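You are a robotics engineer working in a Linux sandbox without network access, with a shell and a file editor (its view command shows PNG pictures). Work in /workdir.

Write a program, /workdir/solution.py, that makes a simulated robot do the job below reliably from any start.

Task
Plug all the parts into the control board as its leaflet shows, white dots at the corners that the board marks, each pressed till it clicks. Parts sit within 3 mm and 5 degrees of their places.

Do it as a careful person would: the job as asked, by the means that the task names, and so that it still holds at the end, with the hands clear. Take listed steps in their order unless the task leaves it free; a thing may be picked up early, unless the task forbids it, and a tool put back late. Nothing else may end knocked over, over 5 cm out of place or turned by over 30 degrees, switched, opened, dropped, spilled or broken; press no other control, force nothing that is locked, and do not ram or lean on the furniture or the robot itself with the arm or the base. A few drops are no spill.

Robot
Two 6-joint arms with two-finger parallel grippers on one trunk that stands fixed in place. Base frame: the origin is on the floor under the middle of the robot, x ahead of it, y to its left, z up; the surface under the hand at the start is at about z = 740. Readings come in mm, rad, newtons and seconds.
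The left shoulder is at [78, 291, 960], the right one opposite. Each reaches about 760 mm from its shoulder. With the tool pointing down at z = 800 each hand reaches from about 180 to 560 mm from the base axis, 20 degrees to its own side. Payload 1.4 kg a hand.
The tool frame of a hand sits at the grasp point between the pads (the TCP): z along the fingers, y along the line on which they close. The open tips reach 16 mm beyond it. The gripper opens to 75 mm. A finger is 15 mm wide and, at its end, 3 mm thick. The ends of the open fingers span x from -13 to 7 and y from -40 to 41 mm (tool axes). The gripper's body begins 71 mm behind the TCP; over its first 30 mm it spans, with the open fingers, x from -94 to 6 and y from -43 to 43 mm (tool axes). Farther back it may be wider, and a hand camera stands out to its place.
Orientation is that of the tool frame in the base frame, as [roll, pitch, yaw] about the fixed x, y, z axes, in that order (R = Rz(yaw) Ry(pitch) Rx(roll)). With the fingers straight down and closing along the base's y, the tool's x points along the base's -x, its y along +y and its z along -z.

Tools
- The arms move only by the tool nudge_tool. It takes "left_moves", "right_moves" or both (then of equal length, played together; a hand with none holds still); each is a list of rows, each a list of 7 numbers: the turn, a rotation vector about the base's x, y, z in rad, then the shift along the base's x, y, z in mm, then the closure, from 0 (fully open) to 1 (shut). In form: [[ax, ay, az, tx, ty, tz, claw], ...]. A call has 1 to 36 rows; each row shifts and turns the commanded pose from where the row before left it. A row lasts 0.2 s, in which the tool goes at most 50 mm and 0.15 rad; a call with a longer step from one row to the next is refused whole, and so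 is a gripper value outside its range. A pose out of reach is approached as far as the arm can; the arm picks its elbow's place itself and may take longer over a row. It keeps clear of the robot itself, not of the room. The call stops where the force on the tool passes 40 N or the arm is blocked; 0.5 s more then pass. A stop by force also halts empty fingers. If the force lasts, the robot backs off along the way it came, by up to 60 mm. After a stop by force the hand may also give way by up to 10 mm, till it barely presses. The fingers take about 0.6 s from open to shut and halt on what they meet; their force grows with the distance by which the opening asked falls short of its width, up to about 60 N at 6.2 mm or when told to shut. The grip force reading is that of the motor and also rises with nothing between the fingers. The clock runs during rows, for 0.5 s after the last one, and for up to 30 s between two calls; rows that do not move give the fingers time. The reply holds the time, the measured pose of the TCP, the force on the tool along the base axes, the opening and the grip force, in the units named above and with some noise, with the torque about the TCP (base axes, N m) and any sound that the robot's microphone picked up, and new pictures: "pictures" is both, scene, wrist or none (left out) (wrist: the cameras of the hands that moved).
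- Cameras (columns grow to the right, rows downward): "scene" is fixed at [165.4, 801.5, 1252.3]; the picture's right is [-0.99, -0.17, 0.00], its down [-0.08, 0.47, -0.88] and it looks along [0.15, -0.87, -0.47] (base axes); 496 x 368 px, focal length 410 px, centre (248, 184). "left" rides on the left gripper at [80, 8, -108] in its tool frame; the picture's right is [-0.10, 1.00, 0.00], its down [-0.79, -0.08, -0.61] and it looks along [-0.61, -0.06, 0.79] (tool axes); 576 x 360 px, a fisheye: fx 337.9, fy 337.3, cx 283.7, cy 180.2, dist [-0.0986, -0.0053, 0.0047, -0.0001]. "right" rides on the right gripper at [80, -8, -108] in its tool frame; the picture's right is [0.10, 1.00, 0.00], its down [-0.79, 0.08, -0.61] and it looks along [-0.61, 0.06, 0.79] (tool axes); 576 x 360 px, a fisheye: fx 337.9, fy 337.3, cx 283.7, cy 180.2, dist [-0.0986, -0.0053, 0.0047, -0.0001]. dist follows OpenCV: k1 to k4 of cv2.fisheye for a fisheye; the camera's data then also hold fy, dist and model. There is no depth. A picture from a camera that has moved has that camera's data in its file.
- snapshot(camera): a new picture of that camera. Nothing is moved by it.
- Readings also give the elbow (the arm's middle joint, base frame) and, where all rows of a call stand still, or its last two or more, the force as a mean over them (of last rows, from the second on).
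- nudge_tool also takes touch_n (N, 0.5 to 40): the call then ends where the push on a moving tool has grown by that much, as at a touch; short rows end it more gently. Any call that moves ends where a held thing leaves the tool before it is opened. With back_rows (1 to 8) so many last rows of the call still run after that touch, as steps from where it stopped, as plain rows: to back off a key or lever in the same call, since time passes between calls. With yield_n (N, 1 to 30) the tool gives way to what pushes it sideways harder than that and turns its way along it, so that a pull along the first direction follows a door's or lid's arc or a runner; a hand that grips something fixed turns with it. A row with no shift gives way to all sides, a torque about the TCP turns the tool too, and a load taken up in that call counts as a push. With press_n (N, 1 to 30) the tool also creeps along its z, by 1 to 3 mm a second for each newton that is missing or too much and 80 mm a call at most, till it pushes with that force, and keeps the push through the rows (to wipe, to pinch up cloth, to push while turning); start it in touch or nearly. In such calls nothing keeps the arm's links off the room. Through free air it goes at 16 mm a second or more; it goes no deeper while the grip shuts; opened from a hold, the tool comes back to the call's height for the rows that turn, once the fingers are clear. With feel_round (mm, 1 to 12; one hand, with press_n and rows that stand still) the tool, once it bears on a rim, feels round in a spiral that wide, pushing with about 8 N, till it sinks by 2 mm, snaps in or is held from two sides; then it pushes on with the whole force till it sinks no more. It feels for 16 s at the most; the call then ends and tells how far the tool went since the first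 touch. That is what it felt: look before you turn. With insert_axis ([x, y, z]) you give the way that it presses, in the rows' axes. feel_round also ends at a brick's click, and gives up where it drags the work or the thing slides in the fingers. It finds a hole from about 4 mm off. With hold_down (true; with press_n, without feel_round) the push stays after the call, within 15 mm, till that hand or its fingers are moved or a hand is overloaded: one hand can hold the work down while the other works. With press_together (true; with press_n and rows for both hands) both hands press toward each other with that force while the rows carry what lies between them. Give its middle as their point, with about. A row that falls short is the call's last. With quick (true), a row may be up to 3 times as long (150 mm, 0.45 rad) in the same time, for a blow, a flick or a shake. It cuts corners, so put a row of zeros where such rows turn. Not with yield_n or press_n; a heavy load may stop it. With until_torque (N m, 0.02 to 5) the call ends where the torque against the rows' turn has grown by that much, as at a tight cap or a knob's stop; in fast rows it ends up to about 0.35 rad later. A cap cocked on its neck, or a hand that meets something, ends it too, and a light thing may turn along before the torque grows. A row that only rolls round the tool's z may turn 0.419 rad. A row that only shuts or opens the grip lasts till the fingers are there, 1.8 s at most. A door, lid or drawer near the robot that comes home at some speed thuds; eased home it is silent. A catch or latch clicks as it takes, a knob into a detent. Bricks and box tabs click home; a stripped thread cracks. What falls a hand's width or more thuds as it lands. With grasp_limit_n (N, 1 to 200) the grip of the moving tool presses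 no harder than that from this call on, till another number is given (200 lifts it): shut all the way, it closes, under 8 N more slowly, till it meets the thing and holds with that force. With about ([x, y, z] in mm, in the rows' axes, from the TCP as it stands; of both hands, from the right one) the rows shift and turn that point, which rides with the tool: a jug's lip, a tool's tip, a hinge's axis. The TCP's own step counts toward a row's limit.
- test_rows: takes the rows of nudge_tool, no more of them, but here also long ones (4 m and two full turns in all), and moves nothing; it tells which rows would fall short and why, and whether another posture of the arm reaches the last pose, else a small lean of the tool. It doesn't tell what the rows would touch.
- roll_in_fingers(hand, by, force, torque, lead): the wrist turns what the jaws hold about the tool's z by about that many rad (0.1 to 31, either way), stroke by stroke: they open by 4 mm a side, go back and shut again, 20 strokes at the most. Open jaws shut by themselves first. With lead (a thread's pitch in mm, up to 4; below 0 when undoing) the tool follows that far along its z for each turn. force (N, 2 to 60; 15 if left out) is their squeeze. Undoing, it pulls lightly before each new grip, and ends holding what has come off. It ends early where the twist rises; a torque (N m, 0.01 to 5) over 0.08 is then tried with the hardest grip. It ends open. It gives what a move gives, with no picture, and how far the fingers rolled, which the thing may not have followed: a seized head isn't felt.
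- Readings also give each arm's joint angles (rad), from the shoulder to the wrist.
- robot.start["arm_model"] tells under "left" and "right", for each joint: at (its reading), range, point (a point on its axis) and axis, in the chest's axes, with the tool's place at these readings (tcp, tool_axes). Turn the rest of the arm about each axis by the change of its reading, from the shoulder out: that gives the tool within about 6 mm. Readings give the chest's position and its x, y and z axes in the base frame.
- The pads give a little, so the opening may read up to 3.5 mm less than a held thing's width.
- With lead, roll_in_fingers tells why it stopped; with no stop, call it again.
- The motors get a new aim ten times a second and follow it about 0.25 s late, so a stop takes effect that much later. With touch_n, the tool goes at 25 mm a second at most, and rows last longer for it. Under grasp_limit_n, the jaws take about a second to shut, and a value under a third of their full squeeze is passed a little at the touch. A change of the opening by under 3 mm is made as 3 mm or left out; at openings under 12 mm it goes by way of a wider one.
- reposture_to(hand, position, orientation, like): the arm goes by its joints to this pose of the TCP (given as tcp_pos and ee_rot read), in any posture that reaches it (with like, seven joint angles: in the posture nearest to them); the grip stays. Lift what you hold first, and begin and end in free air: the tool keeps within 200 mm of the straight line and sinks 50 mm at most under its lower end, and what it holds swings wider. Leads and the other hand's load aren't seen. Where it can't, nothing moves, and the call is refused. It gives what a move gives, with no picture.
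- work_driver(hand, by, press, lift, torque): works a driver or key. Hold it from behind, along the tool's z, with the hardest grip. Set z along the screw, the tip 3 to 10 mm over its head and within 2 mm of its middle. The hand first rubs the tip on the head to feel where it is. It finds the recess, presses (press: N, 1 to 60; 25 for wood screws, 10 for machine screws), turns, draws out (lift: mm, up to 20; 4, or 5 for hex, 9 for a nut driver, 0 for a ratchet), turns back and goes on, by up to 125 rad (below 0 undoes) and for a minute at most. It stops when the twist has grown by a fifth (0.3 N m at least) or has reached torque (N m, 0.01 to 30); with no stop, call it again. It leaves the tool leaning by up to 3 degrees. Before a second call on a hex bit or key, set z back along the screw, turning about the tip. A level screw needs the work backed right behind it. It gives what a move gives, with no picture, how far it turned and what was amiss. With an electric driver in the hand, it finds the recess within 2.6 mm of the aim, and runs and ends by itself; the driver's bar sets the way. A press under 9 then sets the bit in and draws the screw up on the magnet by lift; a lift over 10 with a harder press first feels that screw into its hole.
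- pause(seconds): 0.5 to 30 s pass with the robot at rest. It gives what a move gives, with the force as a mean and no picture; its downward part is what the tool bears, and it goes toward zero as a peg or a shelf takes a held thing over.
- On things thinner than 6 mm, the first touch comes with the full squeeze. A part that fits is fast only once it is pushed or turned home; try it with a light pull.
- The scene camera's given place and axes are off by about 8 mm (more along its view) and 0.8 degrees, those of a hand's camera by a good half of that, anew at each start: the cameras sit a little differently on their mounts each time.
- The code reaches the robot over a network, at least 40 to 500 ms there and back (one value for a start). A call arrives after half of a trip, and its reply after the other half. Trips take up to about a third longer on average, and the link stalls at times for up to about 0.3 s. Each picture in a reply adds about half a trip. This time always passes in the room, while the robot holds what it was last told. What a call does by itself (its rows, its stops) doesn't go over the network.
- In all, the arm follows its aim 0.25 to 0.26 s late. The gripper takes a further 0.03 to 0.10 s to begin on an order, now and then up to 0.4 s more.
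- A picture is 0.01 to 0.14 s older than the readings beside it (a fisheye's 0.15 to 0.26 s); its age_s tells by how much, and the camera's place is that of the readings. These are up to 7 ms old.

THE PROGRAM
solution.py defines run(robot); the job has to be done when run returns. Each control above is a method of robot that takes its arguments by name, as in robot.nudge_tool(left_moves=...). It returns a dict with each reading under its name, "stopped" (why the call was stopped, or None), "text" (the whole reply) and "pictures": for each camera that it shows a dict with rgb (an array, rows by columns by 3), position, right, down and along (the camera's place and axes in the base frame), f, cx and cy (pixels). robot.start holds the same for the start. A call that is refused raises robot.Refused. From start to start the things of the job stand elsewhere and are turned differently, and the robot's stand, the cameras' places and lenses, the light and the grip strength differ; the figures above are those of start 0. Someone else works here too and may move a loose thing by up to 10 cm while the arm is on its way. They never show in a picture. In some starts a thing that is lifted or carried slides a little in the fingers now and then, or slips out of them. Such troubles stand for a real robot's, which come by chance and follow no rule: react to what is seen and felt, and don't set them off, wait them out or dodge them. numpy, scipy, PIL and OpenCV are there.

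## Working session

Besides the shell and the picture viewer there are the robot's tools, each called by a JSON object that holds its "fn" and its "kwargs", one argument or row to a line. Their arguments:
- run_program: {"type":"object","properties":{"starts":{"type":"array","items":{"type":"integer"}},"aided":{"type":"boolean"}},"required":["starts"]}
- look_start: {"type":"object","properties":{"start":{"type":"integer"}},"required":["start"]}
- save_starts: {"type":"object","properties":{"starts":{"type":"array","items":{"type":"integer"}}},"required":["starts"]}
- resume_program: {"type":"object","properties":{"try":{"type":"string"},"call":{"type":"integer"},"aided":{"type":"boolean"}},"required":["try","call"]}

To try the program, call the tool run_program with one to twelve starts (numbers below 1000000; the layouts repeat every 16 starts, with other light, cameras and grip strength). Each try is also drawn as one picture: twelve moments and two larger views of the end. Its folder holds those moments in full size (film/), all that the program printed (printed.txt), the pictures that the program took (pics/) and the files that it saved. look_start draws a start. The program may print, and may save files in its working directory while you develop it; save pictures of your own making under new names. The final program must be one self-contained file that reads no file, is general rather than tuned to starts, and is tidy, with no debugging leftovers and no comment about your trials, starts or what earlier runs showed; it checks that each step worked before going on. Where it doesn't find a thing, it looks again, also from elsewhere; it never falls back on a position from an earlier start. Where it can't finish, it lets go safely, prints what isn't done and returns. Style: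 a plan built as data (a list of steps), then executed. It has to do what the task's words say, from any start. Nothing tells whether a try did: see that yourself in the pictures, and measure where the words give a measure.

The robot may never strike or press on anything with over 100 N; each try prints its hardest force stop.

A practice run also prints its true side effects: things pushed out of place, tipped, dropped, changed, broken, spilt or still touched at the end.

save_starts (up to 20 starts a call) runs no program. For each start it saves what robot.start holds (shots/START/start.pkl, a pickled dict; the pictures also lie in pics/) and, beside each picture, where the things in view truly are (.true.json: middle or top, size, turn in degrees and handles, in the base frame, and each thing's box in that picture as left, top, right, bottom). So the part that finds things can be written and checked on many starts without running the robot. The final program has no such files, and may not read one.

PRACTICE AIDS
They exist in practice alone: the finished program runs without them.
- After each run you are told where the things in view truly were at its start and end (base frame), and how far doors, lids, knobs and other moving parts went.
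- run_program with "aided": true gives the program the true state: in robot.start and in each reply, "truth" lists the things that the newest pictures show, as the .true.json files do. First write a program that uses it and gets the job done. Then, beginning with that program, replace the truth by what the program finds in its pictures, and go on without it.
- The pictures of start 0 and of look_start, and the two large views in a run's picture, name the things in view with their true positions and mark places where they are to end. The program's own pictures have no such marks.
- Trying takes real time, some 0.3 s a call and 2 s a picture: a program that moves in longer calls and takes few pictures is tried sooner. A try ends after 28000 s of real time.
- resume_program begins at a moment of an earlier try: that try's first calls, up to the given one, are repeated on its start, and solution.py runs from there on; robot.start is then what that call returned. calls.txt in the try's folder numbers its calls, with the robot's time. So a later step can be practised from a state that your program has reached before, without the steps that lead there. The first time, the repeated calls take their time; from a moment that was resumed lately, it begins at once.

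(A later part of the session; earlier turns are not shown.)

{"fn": "run_program", "kwargs": {
  "starts": [79,75,70,74,67]
}}

```text
start 79: the program ran to its end; ended at 1850 s after 543 calls; force stops 0; side effects: none; picture: runs/042_start79/film.png
truly, at the start (base frame, mm): processor module middle [582.0, 330.0, 756.0], turned -18.0 degrees; regulator module middle [403.0, 359.0, 757.0], turned -99.0 degrees; receiver module middle [522.0, 236.0, 758.0], turned 135.0 degrees; motor driver middle [545.0, 104.0, 756.0], turned -61.0 degrees; motor driver middle [295.0, 78.0, 756.0], turned -179.0 degrees; plug-in relay middle [242.0, 217.0, 756.0], turned -112.0 degrees; plug-in relay middle [433.0, 274.0, 756.0], turned -15.0 degrees; green blade fuse middle [226.0, 43.0, 750.0], turned -127.0 degrees; orange blade fuse middle [509.0, -83.0, 752.0], turned 62.0 degrees; red blade fuse middle [284.0, 206.0, 752.0], turned -26.0 degrees; two-way terminal block middle [429.0, -214.0, 755.0], turned 32.0 degrees; two-way terminal block middle [368.0, -122.0, 755.0], turned -148.0 degrees; three-way terminal block middle [274.0, -130.0, 755.0], turned -9.0 degrees; four-way terminal block middle [557.0, -198.0, 755.0], turned 36.0 degrees; speed knob middle [285.0, -11.0, 756.0], turned 75.0 degrees; control board middle [415.0, 80.0, 768.0], turned -90.0 degrees
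truly, at the end (base frame, mm): processor module middle [371.0, 44.0, 775.0], turned -90.0 degrees; regulator module middle [419.0, 24.0, 775.0], turned -90.0 degrees; receiver module middle [419.0, -10.0, 776.0], turned -90.0 degrees; motor driver middle [419.0, 60.0, 777.0], turned -90.0 degrees; motor driver middle [419.0, 96.0, 777.0], turned -89.0 degrees; plug-in relay middle [419.0, 132.0, 781.0], turned 90.0 degrees; plug-in relay middle [419.0, 168.0, 781.0], turned 90.0 degrees; green blade fuse middle [371.0, 168.0, 780.0], turned -90.0 degrees; orange blade fuse middle [371.0, 130.0, 781.0], turned -90.0 degrees; red blade fuse middle [371.0, 92.0, 780.0], turned 90.0 degrees; two-way terminal block middle [463.0, 168.0, 777.0], turned -91.0 degrees; two-way terminal block middle [463.0, 126.0, 777.0], turned -91.0 degrees; three-way terminal block middle [463.0, 72.0, 777.0], turned -91.0 degrees; four-way terminal block middle [464.0, 10.0, 777.0], turned -90.0 degrees; speed knob middle [371.0, -8.0, 786.0], turned 2.0 degrees; folded club t-shirt middle [380.0, -368.0, 771.0], turned -89.0 degrees
All parts have clicked home.
cpu 379 MB 446

start 75: the program ran to its end; ended at 1622 s after 563 calls; force stops 0; side effects: none; picture: runs/042_start75/film.png
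truly, at the start (base frame, mm): processor module middle [593.0, 310.0, 758.0], turned 165.0 degrees; regulator module middle [314.0, 59.0, 748.0], turned -47.0 degrees; receiver module middle [627.0, 99.0, 758.0], turned -87.0 degrees; motor driver middle [654.0, 268.0, 756.0], turned -97.0 degrees; motor driver middle [412.0, 341.0, 751.0], turned -178.0 degrees; plug-in relay middle [518.0, 303.0, 756.0], turned -63.0 degrees; plug-in relay middle [377.0, -24.0, 756.0], turned 66.0 degrees; green blade fuse middle [623.0, -119.0, 752.0], turned -39.0 degrees; orange blade fuse middle [445.0, -143.0, 752.0], turned -90.0 degrees; red blade fuse middle [345.0, -198.0, 752.0], turned 88.0 degrees; two-way terminal block middle [385.0, 136.0, 755.0], turned -34.0 degrees; two-way terminal block middle [369.0, -96.0, 755.0], turned -18.0 degrees; three-way terminal block middle [688.0, -246.0, 751.0], turned 68.0 degrees; four-way terminal block middle [382.0, -184.0, 755.0], turned -88.0 degrees; speed knob middle [324.0, 271.0, 752.0], turned -177.0 degrees; control board middle [515.0, 30.0, 768.0], turned -90.0 degrees
truly, at the end (base frame, mm): processor module middle [471.0, -6.0, 775.0], turned -90.0 degrees; regulator module middle [519.0, -26.0, 775.0], turned -90.0 degrees; receiver module middle [519.0, -60.0, 776.0], turned -90.0 degrees; motor driver middle [519.0, 10.0, 777.0], turned -90.0 degrees; motor driver middle [519.0, 46.0, 777.0], turned -90.0 degrees; plug-in relay middle [519.0, 82.0, 781.0], turned 90.0 degrees; plug-in relay middle [519.0, 118.0, 781.0], turned 90.0 degrees; green blade fuse middle [471.0, 118.0, 780.0], turned -90.0 degrees; orange blade fuse middle [471.0, 80.0, 780.0], turned 91.0 degrees; red blade fuse middle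 [471.0, 42.0, 781.0], turned 91.0 degrees; two-way terminal block middle [563.0, 118.0, 777.0], turned -90.0 degrees; two-way terminal block middle [563.0, 76.0, 777.0], turned -90.0 degrees; three-way terminal block middle [563.0, 22.0, 777.0], turned -90.0 degrees; four-way terminal block middle [563.0, -40.0, 777.0], turned -90.0 degrees; speed knob middle [471.0, -58.0, 786.0], turned 44.0 degrees; flux jar middle [395.0, 415.0, 765.0], turned -90.0 degrees
All parts have clicked home.
cpu 272 MB 467

start 70: the program ran to its end; ended at 1292 s after 338 calls; force stops 0; side effects: none; picture: runs/042_start70/film.png
truly, at the start (base frame, mm): processor module middle [396.0, -20.0, 758.0], turned 96.0 degrees; regulator module middle [324.0, 256.0, 753.0], turned -66.0 degrees; receiver module middle [347.0, -7.0, 758.0], turned 124.0 degrees; motor driver middle [327.0, 120.0, 753.0], turned -172.0 degrees; motor driver middle [406.0, 185.0, 756.0], turned -157.0 degrees; plug-in relay middle [363.0, 60.0, 756.0], turned 175.0 degrees; plug-in relay middle [349.0, 188.0, 756.0], turned -145.0 degrees; green blade fuse middle [570.0, -310.0, 752.0], turned -146.0 degrees; orange blade fuse middle [320.0, -263.0, 748.0], turned 172.0 degrees; red blade fuse middle [644.0, -42.0, 752.0], turned 50.0 degrees; two-way terminal block middle [656.0, 54.0, 755.0], turned 72.0 degrees; two-way terminal block middle [501.0, -258.0, 755.0], turned -122.0 degrees; three-way terminal block middle [691.0, -265.0, 751.0], turned 142.0 degrees; four-way terminal block middle [386.0, -245.0, 755.0], turned 158.0 degrees; speed knob middle [582.0, 114.0, 756.0], turned -74.0 degrees; folded club t-shirt middle [480.0, -468.0, 771.0], turned -89.0 degrees
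truly, at the end (base frame, mm): processor module middle [471.0, -56.0, 775.0], turned -90.0 degrees; regulator module middle [323.0, 256.0, 753.0], turned -67.0 degrees; receiver module middle [347.0, -7.0, 758.0], turned 124.0 degrees; motor driver middle [326.0, 121.0, 753.0], turned -172.0 degrees; motor driver middle [362.0, -134.0, 757.0], turned 135.0 degrees; plug-in relay middle [363.0, 60.0, 756.0], turned 175.0 degrees; plug-in relay middle [349.0, 188.0, 756.0], turned -145.0 degrees; green blade fuse middle [570.0, -310.0, 752.0], turned -146.0 degrees; orange blade fuse middle [319.0, -263.0, 748.0], turned 172.0 degrees; red blade fuse middle [415.0, -144.0, 752.0], turned 31.0 degrees; two-way terminal block middle [368.0, -50.0, 755.0], turned -45.0 degrees; two-way terminal block middle [501.0, -258.0, 755.0], turned -122.0 degrees; three-way terminal block middle [691.0, -266.0, 747.0], turned 143.0 degrees; four-way terminal block middle [386.0, -245.0, 755.0], turned 158.0 degrees; speed knob middle [582.0, 114.0, 756.0], turned -74.0 degrees; dusting brush middle [390.0, 465.0, 783.0], turned -90.0 degrees
plug the driver into DRV A: the part is not in yet
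plug the driver into DRV A: the part is not in yet
plug the driver into DRV A: the part is not in yet
Not done: plug the driver into DRV A; plug the driver into DRV B; plug the regulator into 5 V; plug the receiver into RX; plug the relay into K1; plug the relay into K2; plug the grey terminal into SENSORS; plug the orange terminal into POWER; plug the green terminal into MOTOR A; plug the green terminal into MOTOR B; plug the red fuse into 50 A; plug the orange fuse into 40 A; plug the green fuse into 30 A; plug the knob into shaft; see that every part sits in its socket
cpu 373 MB 440

start 74: the program ran to its end; ended at 1944 s after 657 calls; force stops 0; side effects: none; picture: runs/042_start74/film.png
truly, at the start (base frame, mm): processor module middle [377.0, 139.0, 755.0], turned 119.0 degrees; regulator module middle [694.0, 4.0, 757.0], turned 104.0 degrees; receiver module middle [691.0, -67.0, 758.0], turned 57.0 degrees; motor driver middle [679.0, 49.0, 756.0], turned -114.0 degrees; motor driver middle [423.0, 46.0, 756.0], turned 10.0 degrees; plug-in relay middle [445.0, 131.0, 756.0], turned -176.0 degrees; plug-in relay middle [436.0, -74.0, 756.0], turned -51.0 degrees; green blade fuse middle [375.0, 46.0, 749.0], turned -171.0 degrees; orange blade fuse middle [436.0, -121.0, 752.0], turned -148.0 degrees; red blade fuse middle [509.0, -222.0, 752.0], turned 77.0 degrees; two-way terminal block middle [703.0, -340.0, 755.0], turned 110.0 degrees; two-way terminal block middle [409.0, -196.0, 755.0], turned 52.0 degrees; three-way terminal block middle [398.0, -328.0, 755.0], turned 93.0 degrees; four-way terminal block middle [619.0, -280.0, 755.0], turned 116.0 degrees; speed knob middle [387.0, -145.0, 756.0], turned 155.0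 degrees; dusting brush middle [440.0, 415.0, 783.0], turned -90.0 degrees
truly, at the end (base frame, mm): processor module middle [520.0, -106.0, 775.0], turned -90.0 degrees; regulator module middle [568.0, -126.0, 775.0], turned -90.0 degrees; receiver module middle [568.0, -160.0, 776.0], turned -90.0 degrees; motor driver middle [568.0, -54.0, 777.0], turned -89.0 degrees; motor driver middle [568.0, -90.0, 777.0], turned -90.0 degrees; plug-in relay middle [568.0, 18.0, 781.0], turned 89.0 degrees; plug-in relay middle [568.0, -18.0, 781.0], turned 90.0 degrees; green blade fuse middle [520.0, 18.0, 780.0], turned 90.0 degrees; red blade fuse middle [520.0, -58.0, 780.0], turned 90.0 degrees; two-way terminal block middle [613.0, -24.0, 777.0], turned -90.0 degrees; two-way terminal block middle [613.0, 18.0, 777.0], turned -90.0 degrees; three-way terminal block middle [613.0, -78.0, 777.0], turned -90.0 degrees; four-way terminal block middle [613.0, -140.0, 777.0], turned -90.0 degrees; speed knob middle [520.0, -158.0, 786.0], turned -33.0 degrees; dusting brush middle [440.0, 415.0, 783.0], turned -90.0 degrees; flux jar middle [445.0, 315.0, 765.0], turned -90.0 degrees
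All parts have clicked home.
cpu 352 MB 453

start 67: the program ran to its end; ended at 1717 s after 598 calls; force stops 0; side effects: none; picture: runs/042_start67/film.png
truly, at the start (base frame, mm): processor module middle [631.0, -54.0, 758.0], turned -20.0 degrees; regulator module middle [392.0, -37.0, 757.0], turned 165.0 degrees; receiver module middle [657.0, -8.0, 758.0], turned -45.0 degrees; motor driver middle [323.0, 111.0, 751.0], turned -80.0 degrees; motor driver middle [593.0, -263.0, 756.0], turned 142.0 degrees; plug-in relay middle [664.0, 94.0, 756.0], turned -159.0 degrees; plug-in relay middle [353.0, -115.0, 756.0], turned -25.0 degrees; green blade fuse middle [658.0, -105.0, 752.0], turned 109.0 degrees; orange blade fuse middle [387.0, -324.0, 752.0], turned -136.0 degrees; red blade fuse middle [480.0, -339.0, 752.0], turned 52.0 degrees; two-way terminal block middle [607.0, -300.0, 755.0], turned 97.0 degrees; two-way terminal block middle [359.0, -254.0, 755.0], turned 1.0 degrees; three-way terminal block middle [344.0, -402.0, 755.0], turned -68.0 degrees; four-way terminal block middle [646.0, -267.0, 755.0], turned -83.0 degrees; speed knob middle [528.0, 27.0, 756.0], turned 119.0 degrees; dusting brush middle [390.0, 365.0, 783.0], turned -90.0 degrees
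truly, at the end (base frame, mm): processor module middle [459.0, -160.0, 776.0], turned -90.0 degrees; regulator module middle [507.0, -180.0, 775.0], turned -91.0 degrees; receiver module middle [507.0, -214.0, 776.0], turned -90.0 degrees; motor driver middle [508.0, -108.0, 777.0], turned -90.0 degrees; motor driver middle [507.0, -144.0, 777.0], turned -90.0 degrees; plug-in relay middle [508.0, -73.0, 781.0], turned 90.0 degrees; plug-in relay middle [508.0, -36.0, 781.0], turned 90.0 degrees; green blade fuse middle [461.0, -36.0, 781.0], turned 90.0 degrees; orange blade fuse middle [460.0, -74.0, 780.0], turned 89.0 degrees; red blade fuse middle [460.0, -112.0, 780.0], turned 89.0 degrees; two-way terminal block middle [552.0, -79.0, 777.0], turned -91.0 degrees; two-way terminal block middle [553.0, -37.0, 777.0], turned -90.0 degrees; three-way terminal block middle [552.0, -133.0, 777.0], turned -92.0 degrees; four-way terminal block middle [551.0, -195.0, 777.0], turned -92.0 degrees; speed knob middle [459.0, -212.0, 786.0], turned 25.0 degrees; dusting brush middle [390.0, 365.0, 783.0], turned -90.0 degrees
All parts have clicked home.
cpu 285 MB 453
```

```bash
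cd /workdir; for r in runs/042_*; do echo == $r; grep -E "TROUBLE|STOPPED|SEARCH|CLIPPED|ASTRAY|NOROOM|RAKE|gone|PROD|STRAY|BOARD|HEARD|CRASH" $r/trace.txt | cut -c1-130 | grep -v blocked | grep -v "HEARD snap"; done
```

```text
== runs/042_start67
32 169s c66 RAKE relay left [148.25 214.55 7.79] [-10.42 59.09 -0.00] -1.45 [-18.34 70.36 51.91 23.90 -20.17 83.92] [152.13 191.54
40 207s c71 RAKE processor right [116.61 66.86 9.40] [-10.42 -59.09 -0.00] -2.02 [21.54 66.60 54.67 30.53 23.01 -95.07] [118.90 81
69 277s c78 NOROOM 36
74 287s c78 TROUBLE the part is stuck
76 293s c80 PROD processor right [-90 0] 0.00
102 343s c84 HEARD pop
104 347s c84 TROUBLE the part is stuck
106 354s c86 BOARD [0.78 0.79] [-0.47 -11.21 -3.68]
208 664s c148 RAKE receiver right [142.79 113.08 10.16] [-45.96 -38.57 -0.00] -5.80 [27.98 69.95 58.53 5.91 8.60 -95.88] [159.90 1
595 1699s c281 BOARD [0.73 0.74] [-0.49 -10.91 -3.84]
== runs/042_start70
22 136s c56 RAKE orange terminal right [173.35 -246.06 0.41] [-14.10 -5.13 -0.00] -1.27 [4.99 67.39 55.45 28.80 6.48 -105.38] [177
43 228s c73 RAKE red fuse right [127.95 -20.76 4.45] [-30.64 -25.71 -0.00] -3.35 [25.65 69.38 58.35 14.23 8.18 -102.99] [146.41 -6
50 261s c78 RAKE red fuse right [101.77 -50.63 4.45] [-0.00 -60.00 -0.00] -0.83 [13.35 73.56 50.93 22.97 30.71 50.61] [102.74 -29.
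62 302s c84 TROUBLE the fingers did not get round the part
175 718s c192 TROUBLE the part is not in yet
260 1003s c280 TROUBLE the part is not in yet
284 1081s c304 SEARCH driver 1
337 1286s c373 TROUBLE the part is not in yet
== runs/042_start74
21 121s c50 RAKE green terminal right [138.50 -268.75 7.55] [-60.00 -0.00 -0.00] -5.99 [0.26 69.86 57.07 13.45 0.22 -89.00] [157.5
28 150s c56 RAKE receiver right [126.82 4.01 10.15] [-30.64 -25.71 -0.00] -3.04 [20.36 73.49 50.85 12.58 13.80 -102.86] [142.45 17
36 187s c63 RAKE driver left [112.89 119.96 8.49] [-27.50 47.63 -0.00] -3.36 [-21.99 75.74 51.85 4.82 -16.27 73.11] [121.79 100.72
44 224s c69 RAKE regulator right [130.05 75.61 9.50] [-29.54 -5.21 -0.00] -1.33 [24.72 81.46 38.28 11.88 -10.27 100.75] [146.36 78
52 254s c74 RAKE regulator right [103.95 68.48 9.50] [-13.68 -37.59 -0.00] -0.63 [28.33 72.91 52.28 10.81 8.18 -97.05] [109.85 84.
59 280s c78 RAKE regulator right [92.87 38.64 9.50] [-2.60 -14.77 -0.00] 1.47 [20.50 73.38 46.15 25.24 29.44 -93.24] [95.80 55.48 
84 356s c91 TROUBLE the fingers did not get round the part
654 1927s c348 BOARD [0.81 0.81] [0.07 0.03 0.27]
== runs/042_start75
55 218s c70 TROUBLE the fingers did not get round the part
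171 553s c125 STOPPED stopped in row 9 (left hand): the held thing left the tool; the commanded pose is now the measured one
171 553s c125 TROUBLE the left arm was stopped on its way
174 569s c129 SEARCH receiver 1
177 583s c131 gone green terminal [-146.46 -125.92 7.68]
370 1119s c208 TROUBLE the part did not click home
416 1253s c225 TROUBLE the part did not click home
561 1609s c269 BOARD [0.82 0.82] [-0.05 -0.15 0.82]
== runs/042_start79
521 1785s c369 TROUBLE the fingers did not get round the part
540 1830s c376 BOARD [0.77 0.77] [0.20 0.07 -0.93]
```

View /workdir/runs/042_start70/film.png

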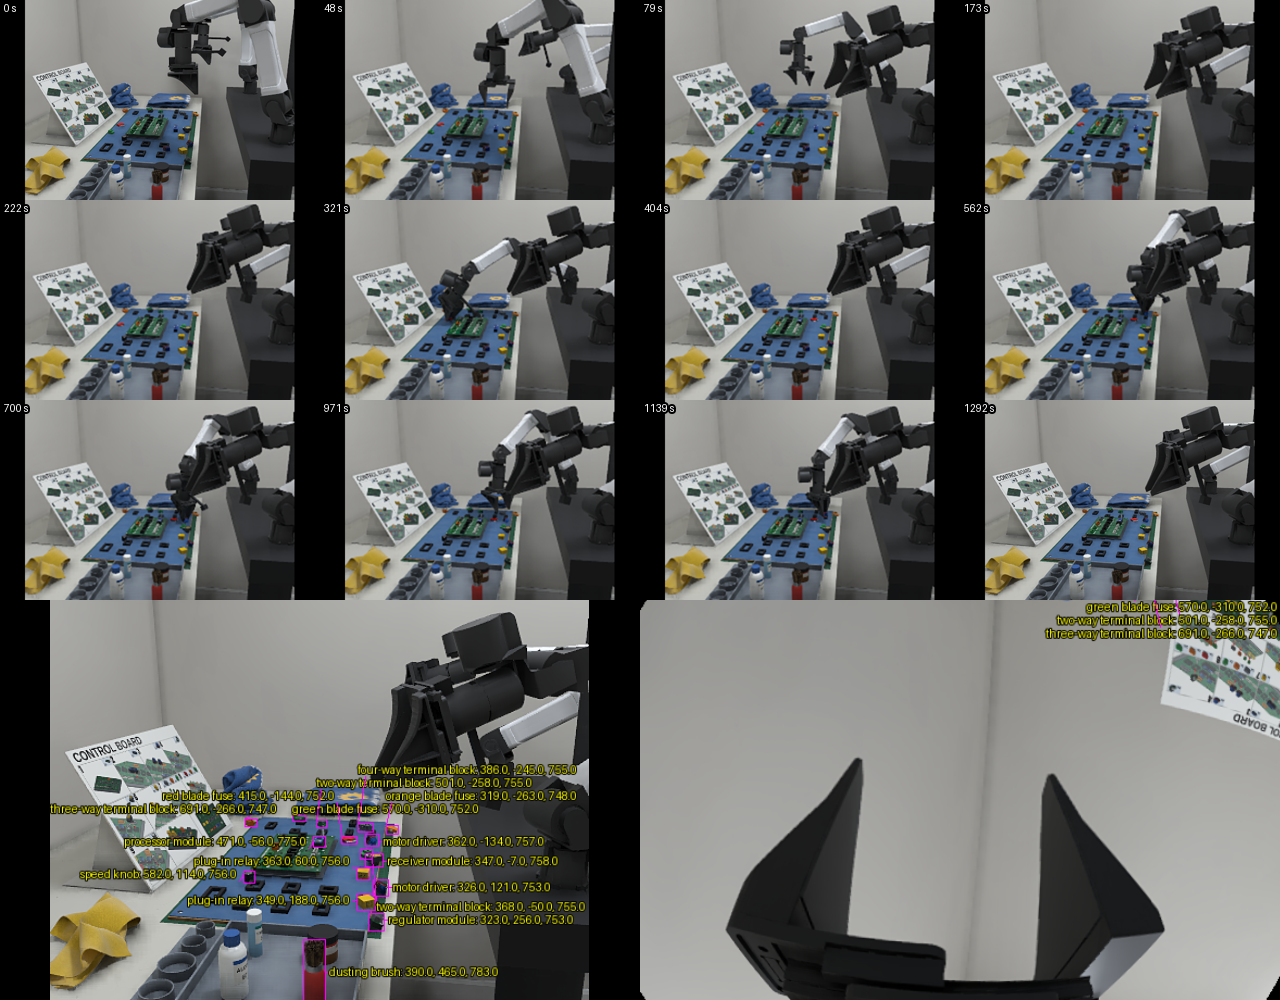

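```bash
cd /workdir; cat src/h_plan.py
```

```text
# ---------------------------------------------------------------- what the hand must keep clear of

CLUTTER = Shape([("void", (-183, 102), (327, 560), (TABLE, 24)), cylinder("void", -120, 385, 52, 0, 42),
                 cylinder("void", -20, 390, 28, 0, 68), cylinder("void", -20, 490, 48, 0, 120),
                 cylinder("void", -125, 485, 28, 0, 78), ("void", (-160, 95), (-560, -338), (TABLE, 35)),
                 ("void", (150, 330), (-560, -318), (TABLE, 60)), ("void", (175, 330), (335, 560), (TABLE, 50))])
TRUNK = Shape([("void", (-200, 164), (-470, 470), (0, 856)), cylinder("void", 60, 300, 110, 0, 1000),
               cylinder("void", 60, -300, 110, 0, 1000)])


def leaflet(loose):
    """Steps that enclose the leaning leaflet wherever it stands; it is behind every loose part."""
    solids = []
    for y in range(-260, 330, 30):
        foot = max([175] + [x + 28 for x, beside, _ in loose if abs(beside - y - 15) < 65])
        solids += [("void", (foot + z / 2, 400), (y, y + 30), (0, z + 20)) for z in range(0, 260, 20)]
    return Shape(solids)


def hand_points():
    """Rows of x, y, z in the tool frame, the shares of the shut and open gap to add to y, and 1 if far from the tips."""
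    rows = []
    for z in (*np.arange(FINGER_TIP, -14, -3.5), *np.arange(-18, -60, -6)):
        edge, pad, back = (np.interp(-z, -FINGER_SECTIONS[:, 0], column) for column in FINGER_SECTIONS.T[1:])
        for x, sign in itertools.product(np.linspace(FINGER_FRONT, edge, 4 if z == FINGER_TIP else 2), (0.5, -0.5)):
            rows += [(x, 2 * sign * back, z, 0, sign, z < -37), (x, sign, z, sign, 0, z < -37)]
    body = [(x, y, z) for x in (-94, 7) for y in range(-44, 45, 11) for z in (-62, -85)]
    camera = [(x, y, z) for y in (-18, 0, 18)
              for x, z in ((76, -107), (90, -96), (105, -112), (102, -124), (81, -140), (50, -115), (20, -120))]
    wrist = [(86 * np.cos(angle) - 44, 86 * np.sin(angle), -155) for angle in np.arange(-150, 151, 30) * DEG + np.pi]
    return np.array(rows + [(*point, 0, 0, 1) for point in body + camera + wrist], np.float32)


HAND = hand_points()
FAR = HAND[:, 5] > 0


def hand_at(tools, shut, opened):
    """The hand's points for a stack of tool poses and gaps, as x, y and z arrays."""
    tools = np.asarray(tools, np.float32)
    spread = np.float32(np.multiply.outer(shut, HAND[:, 3]) + np.multiply.outer(opened, HAND[:, 4]))
    return np.moveaxis(tools[:, :3, :3] @ HAND[:, :3].T + tools[:, :3, 3:] + tools[:, :3, 1:2] * spread[..., None, :], 1, 0)


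def height_risk(tight, wide):
    """The cost of the hand's points being so high over the tight and the wide height maps."""
    terms = ((tight[:, ~FAR], (0.4, 2.5), 1.0, np.inf), (wide[:, ~FAR], (-3, 1.5), 1.0, 1.0),
             (tight[:, FAR], (2, 10), 1.5, np.inf), (wide[:, FAR], (-5, 6), 1.0, 1.0))
    return sum(np.interp(heights.min(1), span, (cost, 0), left=beyond) for heights, span, cost, beyond in terms)


class Terrain:
    """Height maps in tenths of a mm, grown sideways by a tight and a wide margin, for the tips and for the rest."""

    MARGINS, LOW, SIZE = (1.5, 4, 5, 12), np.array([-520, -620]), (940, 1240)

    def __init__(self, bodies):
        self.maps = np.full((len(self.MARGINS), *self.SIZE), TABLE * 10, np.int16)
        solids = [points for shape, frame in bodies for points in carry(frame, shape.lattice)]
        for points in sorted(solids, key=lambda points: points[:, 2].max()):
            outline = cv2.convexHull(np.int32((points[:, :2] - self.LOW)[:, ::-1] * 16).copy())
            for heights, margin in zip(self.maps, self.MARGINS):
                cv2.fillConvexPoly(heights, outline, int(points[:, 2].max() * 10), shift=4)
                cv2.polylines(heights, [outline], True, int(points[:, 2].max() * 10), int(2 * margin) - 1, shift=4)

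    def height(self, level, x, y):
        row, column = (np.clip(k - (low - 0.5), 0, size - 1).astype(np.int32)
                       for k, low, size in zip((x, y), np.float32(self.LOW), self.SIZE))
        return self.maps.ravel()[(level * self.SIZE[0] + row) * self.SIZE[1] + column] * np.float32(0.1)

    def risk(self, tools, shut, opened):
        x, y, z = hand_at(tools, shut, opened)
        return height_risk(z - self.height(2 * FAR, x, y), z - self.height(2 * FAR + 1, x, y))

    def headroom(self, tools, gap, load):
        """For each pose, the least height over the widest map of the hand and of the points that it holds."""
        x, y, z = np.concatenate([hand_at(tools, gap, gap),
                                  np.moveaxis(tools[:, :3, :3] @ load.T + tools[:, :3, 3:], 1, 0)], -1)
        return (z - self.height(3, x, y)).min(1)

    def free_spots(self, radius, count):
        """Level places on the mat with so much room round them, spread out and chiefly near the robot."""
        busy = np.uint8(np.abs(self.maps[0]) > 5)
        room = cv2.distanceTransform(1 - busy, cv2.DIST_L2, 3)[::5, ::5]
        places = np.argwhere(room > radius) * 5 + self.LOW
        merit = np.minimum(room[room > radius], radius + 25) - 0.05 * np.abs(places - (-120, 0)) @ (2, 1)
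        merit[(np.abs(places - (-10, 0)) > (145, 275)).any(1)] = -np.inf
        spots = []
        while len(spots) < count and len(merit) and merit.max() > -np.inf:
            spots.append(places[merit.argmax()])
            merit[np.linalg.norm(places - spots[-1], axis=1) < 45] = -np.inf
        return spots


# ---------------------------------------------------------------- ways to hold a part

Grasps = namedtuple("Grasps", "tool width opening cost lever")
FINGER_SLOPE = np.array([-29.1, 22.7]) / np.hypot(29.1, 22.7)


def grasps_across(kind, axis):
    """For each direction of the fingers, all sound grasps that close along one axis of the part."""
    across = np.delete(np.eye(3), axis, 0)
    cells = np.stack(np.meshgrid(*[np.arange(low + 0.5, high) for low, high in
                                   zip(across @ kind.low, across @ kind.high)]), -1).reshape(-1, 2) @ across
    inside = np.delete((cells[:, None] >= kind.shape.low) & (cells[:, None] <= kind.shape.high), axis, 2).all(2)
    cells, inside = cells[inside.any(1)], inside[inside.any(1)]
    faces = [np.where(inside, ends[:, axis], -99).max(1).astype(np.float32)
             for ends in (kind.shape.high, -kind.shape.low)]
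    offsets = np.stack(np.meshgrid(np.arange(-9, 13.6, 1.5), np.arange(-15, 9.1, 1.5)), -1).reshape(-1, 2)
    for sign, angle in itertools.product((1, -1), np.arange(0, 360, 5) * DEG):
        closing, along = sign * np.eye(3)[axis], np.array([np.cos(angle), np.sin(angle)]) @ across
        axes = np.stack([np.cross(closing, along), closing, along], 1)
        origins = kind.middle + (offsets - (0, 4)) @ axes[:, ::2].T
        x, z = (np.float32(cells @ axes[:, k] - (origins @ axes[:, k])[:, None]) for k in (0, 2))
        outside = np.maximum(np.maximum(x - FINGER_FRONT, z - FINGER_TIP),
                             (x + 5.3) * np.float32(FINGER_SLOPE[0]) + (z - FINGER_TIP) * np.float32(FINGER_SLOPE[1]))
        ends = [np.where(outside < 2.2, face, -99).max(1) for face in faces]
        contact = (outside < -0.3) & (faces[0] > ends[0][:, None] - 1.1) & (faces[1] > ends[1][:, None] - 1.1)
        area = contact.sum(1)
        sound = area > 24
        if not sound.any():
            continue
        centres = contact[sound] @ cells / area[sound, None]
        tools = np.tile(pose(axes), (sound.sum(), 1, 1))
        tools[:, :3, 3] = origins[sound]
        tools[:, axis, 3] = centres[:, axis] = (ends[0] - ends[1])[sound] / 2
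        opening = 2 * np.maximum(kind.high[axis] - tools[:, axis, 3], tools[:, axis, 3] - kind.low[axis]) + 9
        cost = 45 / area[sound] + 0.04 * np.linalg.norm(centres - kind.middle, axis=1) + 0.6 * (axis == 2)
        yield Grasps(tools, (ends[0] + ends[1])[sound], opening, cost, np.linalg.norm(centres[:, :2], axis=1))


@functools.cache
def grasps_for(kind, lean):
    """Of each direction, the grasps that are best while the tips stay over one or two floors of the part.

    lean is empty or, for a part that leans on something, the row of its pose that gives heights.
    """
    floors = [(rest[2, :3], (kind.corners @ rest[2, :3]).min() + step) for rest in RESTS.values() for step in (0, RIM + 0.5)]
    floors += [(np.array(lean[:3]), level - lean[3]) for level in (TABLE, TABLE / 2, 0, RIM / 2, RIM) if lean]
    chosen = []
    for axis in range(3):
        for grasps in grasps_across(kind, axis):
            tips = grasps.tool[:, :3, :3] @ np.array([(FINGER_FRONT, 0, FINGER_TIP), (-5.3, 0, FINGER_TIP)]).T
            tips += grasps.tool[:, :3, 3:]
            risks = [np.interp((up @ tips).min(1) - level, (0.4, 2.5), (1, 0), left=np.inf) for up, level in floors
                     if up @ grasps.tool[0, :3, 2] < -0.5]
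            totals = [grasps.cost + a + b for a, b in itertools.combinations_with_replacement(risks, 2)]
            best = sorted({total.argmin() for total in totals if total.min() < np.inf})
            chosen.append([column[best] for column in grasps])
    return Grasps(*map(np.concatenate, zip(*chosen)))


# ---------------------------------------------------------------- planning the way of one part

Transfer = namedtuple("Transfer", "hand grasp skew target final cost pick_cost")
HOVER = 35.0
REGRASP = 3.0
AWKWARD = 2.0
FIRM = 23
SKEWS = (0, 8, -8, 16, -16, 24, -24, 32, -32, 40, -40)


def joint_cost(hand, tools):
    joints = hand.calibration.true_joints(tools) - hand.calibration.state[Calibration.OFFSET]
    return (np.interp(slack(joints), (0.05, 0.2), (1, 0), left=np.inf)
            + np.interp(joints[..., 2], (0.45, STRETCHED, 0.9), (4, 0.8, 0)))


def command_cost(hand, tools, gaps, points, force):
    """The cost of the commands that press with the force at these poses, by how near to being refused they come."""
    joints = hand.calibration.true_joints(tools)
    joints += (deflection(hand.side, joints, points, force) if force else 0) - hand.calibration.state[Calibration.OFFSET]
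    x, _, z = hand_at(chain(hand.side, joints)[-1], gaps, gaps)
    room = np.maximum(x - TRUNK.high[0, 0], z - TRUNK.high[0, 2] - 15)[:, HAND[:, 2] > -150].min(1)
    return np.interp(room, (3, 13), (1, 0), left=np.inf) + np.where(slack(joints) > 0.03, 0, np.inf)


class Route:
    """Finds the cheapest chain of grasps and stops on the mat that takes a part to its socket."""

    def __init__(self, part, hands, terrain):
        self.kind, self.frame, self.hands, self.terrain = part.kind, part.frame, hands, terrain
        self.leaning = laid_flat(part.kind, part.frame) is None
        self.grasps = grasps_for(part.kind, tuple(part.frame[2].round(2)) * self.leaning)

    def reach(self, frames):
        """Rough costs of holding a part at poses with a common up side: a row each, by hand and grasp."""
        grasps, costs = self.grasps, np.full((len(frames), len(self.hands), len(self.grasps.cost)), np.inf, np.float32)
        tools = frames[0] @ grasps.tool
        steep = np.flatnonzero((tools[:, 2, 2] < -0.5) & (np.abs(tools[:, 2, 1]) < 0.65))
        if len(frames) > 1:
            heights = hand_at(tools[steep], grasps.width[steep], grasps.opening[steep])[2]
            risks = height_risk(heights, heights)
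            steep, risks = steep[risks < np.inf], risks[risks < np.inf]
        for k, hand in enumerate(self.hands):
            for first in range(0, len(frames), 12):
                costs[first:first + 12, k, steep] = (joint_cost(hand, frames[first:first + 12, None] @ grasps.tool[steep])
                                                     + (risks if len(frames) > 1 else 0))
        return costs.reshape(len(frames), -1)

    def holds(self, frame, opening, force=0):
        """Exact costs of holding a part at one pose and pressing it down with the force, by hand and grasp."""
        costs = self.reach(frame[None]).reshape(len(self.hands), -1)
        usable = np.flatnonzero(costs.min(0) < np.inf)
        tools = frame @ self.grasps.tool[usable]
        costs[:, usable] += self.terrain.risk(tools, self.grasps.width[usable], opening[usable])
        for row, hand in zip(costs, self.hands):
            usable = np.flatnonzero(row < np.inf)
            tools, plugs = frame @ self.grasps.tool[usable], np.linalg.inv(self.grasps.tool[usable])[:, :3, 3]
            row[usable] += (0.3 * joint_cost(hand, shift(z=HOVER) @ tools)
                            + command_cost(hand, tools, opening[usable], plugs, force))
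        return costs.ravel()

    def stops(self, faces):
        """Poses in which the part can be put down on the mat, what each costs, and their rough costs of holding.

        A part that leans may also be put down as it is, to tip onto a face by itself.
        """
        kind, poses, costs, table = self.kind, [], [], []
        spots = self.terrain.free_spots(np.linalg.norm(kind.high - kind.low) / 2 + 3, 12)
        lean = pose(self.frame[:3, :3])
        for rest in [RESTS[face] for face in faces] + [lean] * self.leaning if spots else ():
            frames = np.array([kind.resting(spin("z", yaw) @ rest, *spot, 0) for spot in spots for yaw in range(0, 360, 15)])
            base = carry(frames[0], kind.points)
            base = base[base[:, 2] < 1.2]
            stance = min(cv2.minAreaRect(np.float32(base[:, :2]))[1]) + 2.6
            wobble = 2.5 if rest is lean else 4 * np.clip(kind.centre(frames[0])[2] / stance - 1, 0, 2) ** 2
            poses += list(frames)
            costs += [REGRASP + wobble] * len(frames)
            table.append(self.reach(frames))
        return poses, np.float32(costs), np.concatenate(table) if table else np.zeros((0, 0), np.float32)

    def picks(self):
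        """By hand and grasp: the cost of picking the part up, the turn that the fingers give it, and their opening.

        They turn it only where no grasp as it lies is an easy one.
        """
        costs, openings = [], []
        for skew in SKEWS:
            turned = skewed(self.kind, self.frame, skew)
            tools = turned @ self.grasps.tool
            across = ((carry(self.frame, self.kind.corners) - tools[:, None, :3, 3]) @ tools[:, :3, 1:2])[..., 0]
            openings.append(np.maximum(2 * np.abs(across).max(1) + 7, self.grasps.opening))
            costs.append(self.holds(turned, openings[-1]) + (1.5 + abs(skew) / 10) * (skew != 0))
            if np.min(costs) < 1.5:
                break
        best, each = np.argmin(costs, 0), np.arange(len(costs[0]))
        return np.min(costs, 0), np.array(SKEWS)[best], np.tile(openings, len(self.hands))[best, each]

    def first_transfer(self, picks, goals, flops, direct):
        """The first transfer of the best chain from one of the picks to one of the goals, or None.

        Grasps like those of the transfers that flopped cost more. Unless it may be direct, the chain has a stop.
        """
        grasps, count = self.grasps, len(self.grasps.cost)
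        own = np.float32([grasps.cost + sum(2.0 * (flop.hand is hand) * (grasps.tool[:, :3, 2] @ flop.grasp.tool[:3, 2] > 0.96)
                                            * (grasps.tool[:, :3, 1] @ flop.grasp.tool[:3, 1] > 0.9) for flop in flops)
                          for hand in self.hands]).ravel()
        start, skews, openings = picks
        pressing = 0.12 * grasps.lever + 1.2 * (1 + grasps.tool[:, 2, 2]) + grasps.cost
        endings = np.array([self.holds(goal, grasps.width + 4, FIRM) for goal in goals]) + np.tile(pressing, len(self.hands))
        finish = np.float32(endings.min(0) + own)
        best = (start + finish).argmin()
        total, target = start[best] + finish[best] if direct else np.inf, None
        for faces in (("upright", "back"), ("upright", "back", "front", "left", "right")):
            if total > (finish.min() + start.min() + REGRASP + 0.5 if len(faces) == 2 else 22):
                total, best, target = min((total, best, target), self.with_stops(start, finish, own, faces),
                                          key=lambda option: option[0])
        if total == np.inf:
            return None
        grasp = Grasps(*(column[best % count] for column in grasps))._replace(opening=openings[best])
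        return Transfer(self.hands[best // count], grasp, skews[best],
                        goals[endings[:, best].argmin()] if target is None else target, target is None, total, start[best])

    def with_stops(self, start, finish, own, faces):
        """Cost, first grasp and first stop of the best chain with up to three stops."""
        poses, costs, table = self.stops(faces)
        used = np.flatnonzero(table.min(0, initial=np.inf) < np.inf)
        table, exact = table[:, used], set()
        while len(used):
            chains, holding = [], finish[used]
            for _ in range(3):
                onward = table + holding
                regrasps = onward.argmin(1)
                placing = table + (onward.min(1) + costs)[:, None]
                chains.append((regrasps, placing.argmin(0), placing.min(0) + own[used]))
                holding = chains[-1][2]
            totals = start[used] + [chain[2] for chain in chains]
            depth, first = np.unravel_index(totals.argmin(), totals.shape)
            if totals.min() == np.inf:
                break
            stops, grasp = [], first
            for regrasps, places, _ in chains[depth::-1]:
                stops.append(places[grasp])
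                grasp = regrasps[stops[-1]]
            if exact.issuperset(stops):
                return totals.min(), used[first], poses[stops[0]]
            for stop in {near for stop in stops for near in range(stop // 6 * 6, stop // 6 * 6 + 6)} - exact:
                table[stop] = self.holds(poses[stop], self.grasps.opening)[used]
                exact.add(stop)
        return np.inf, 0, None


# ---------------------------------------------------------------- raking in a part that lies too far out

Stroke = namedtuple("Stroke", "hand tool way cost")
RAKE = np.array([-2, 0, FINGER_TIP])
RAKINGS = np.array(list(itertools.product(range(-30, 31, 15), range(20, 56, 5), (-90, -60, 0, 60, 90))))
RAKING_POSES = np.array([attitude(yaw, pitch) @ spin("z", roll) @ shift(*-RAKE) for yaw, pitch, roll in RAKINGS])


def distance_out(hand, places):
    return np.linalg.norm((places - hand.calibration.shoulder())[..., :2], axis=-1)


def strokes(hands, terrain, points):
    """Strokes of the shut fingers that draw a thing with these surface points nearer, by its far upper edge.

    A thing behind the mat does not climb it, but is squared up against its edge.
    """
    lengths, centre, shut = np.arange(5, 61, 5), points.mean(0), np.zeros(len(RAKINGS))
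    for bearing in range(-100, 101, 10):
        outward = spin("z", bearing)[:3, 0]
        x, y, _ = np.moveaxis(points - lengths[:, None, None] * outward, -1, 0)
        centres = centre - lengths[:, None] * outward
        gains = np.subtract(*(np.min([distance_out(hand, places) for hand in hands], 0) for places in (centre, centres)))
        level = ground_height(*centres.T[:2]) <= ground_height(*centre[:2])
        free = np.logical_and.accumulate((terrain.height(0, x, y) < 1).all(1) & level) & (gains > 8)
        if not free.any():
            continue
        merits = np.where(free, gains / 10 - 3 * (np.abs(terrain.height(3, x, y)) > 1).mean(1), -np.inf)
        way = -lengths[merits.argmax()] * outward
        depth, height = (points - centre) @ outward, points[:, 2]
        edge = (depth + 1.5 * height).argmax()
        place = centre + (depth[edge] + 8) * outward
        place[2] = max(height[edge] - 6, ground_height(*place[:2]) + 4.5)
        tools = shift(*place) @ spin("z", bearing) @ RAKING_POSES
        ends = [shift(*way * share) @ tools for share in (0, 0.5, 1)]
        risks = np.max([terrain.risk(end, shut, shut) for end in ends], 0)
        for hand in hands:
            costs = (2 * risks + joint_cost(hand, ends[0]) + joint_cost(hand, ends[2]) - merits.max()
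                     + np.abs(RAKINGS[:, 0]) / 30 + 0.5 * (1 - np.abs(RAKINGS[:, 2]) / 90))
            if costs.min() < np.inf:
                yield Stroke(hand, tools[costs.argmin()], way, costs.min())
```

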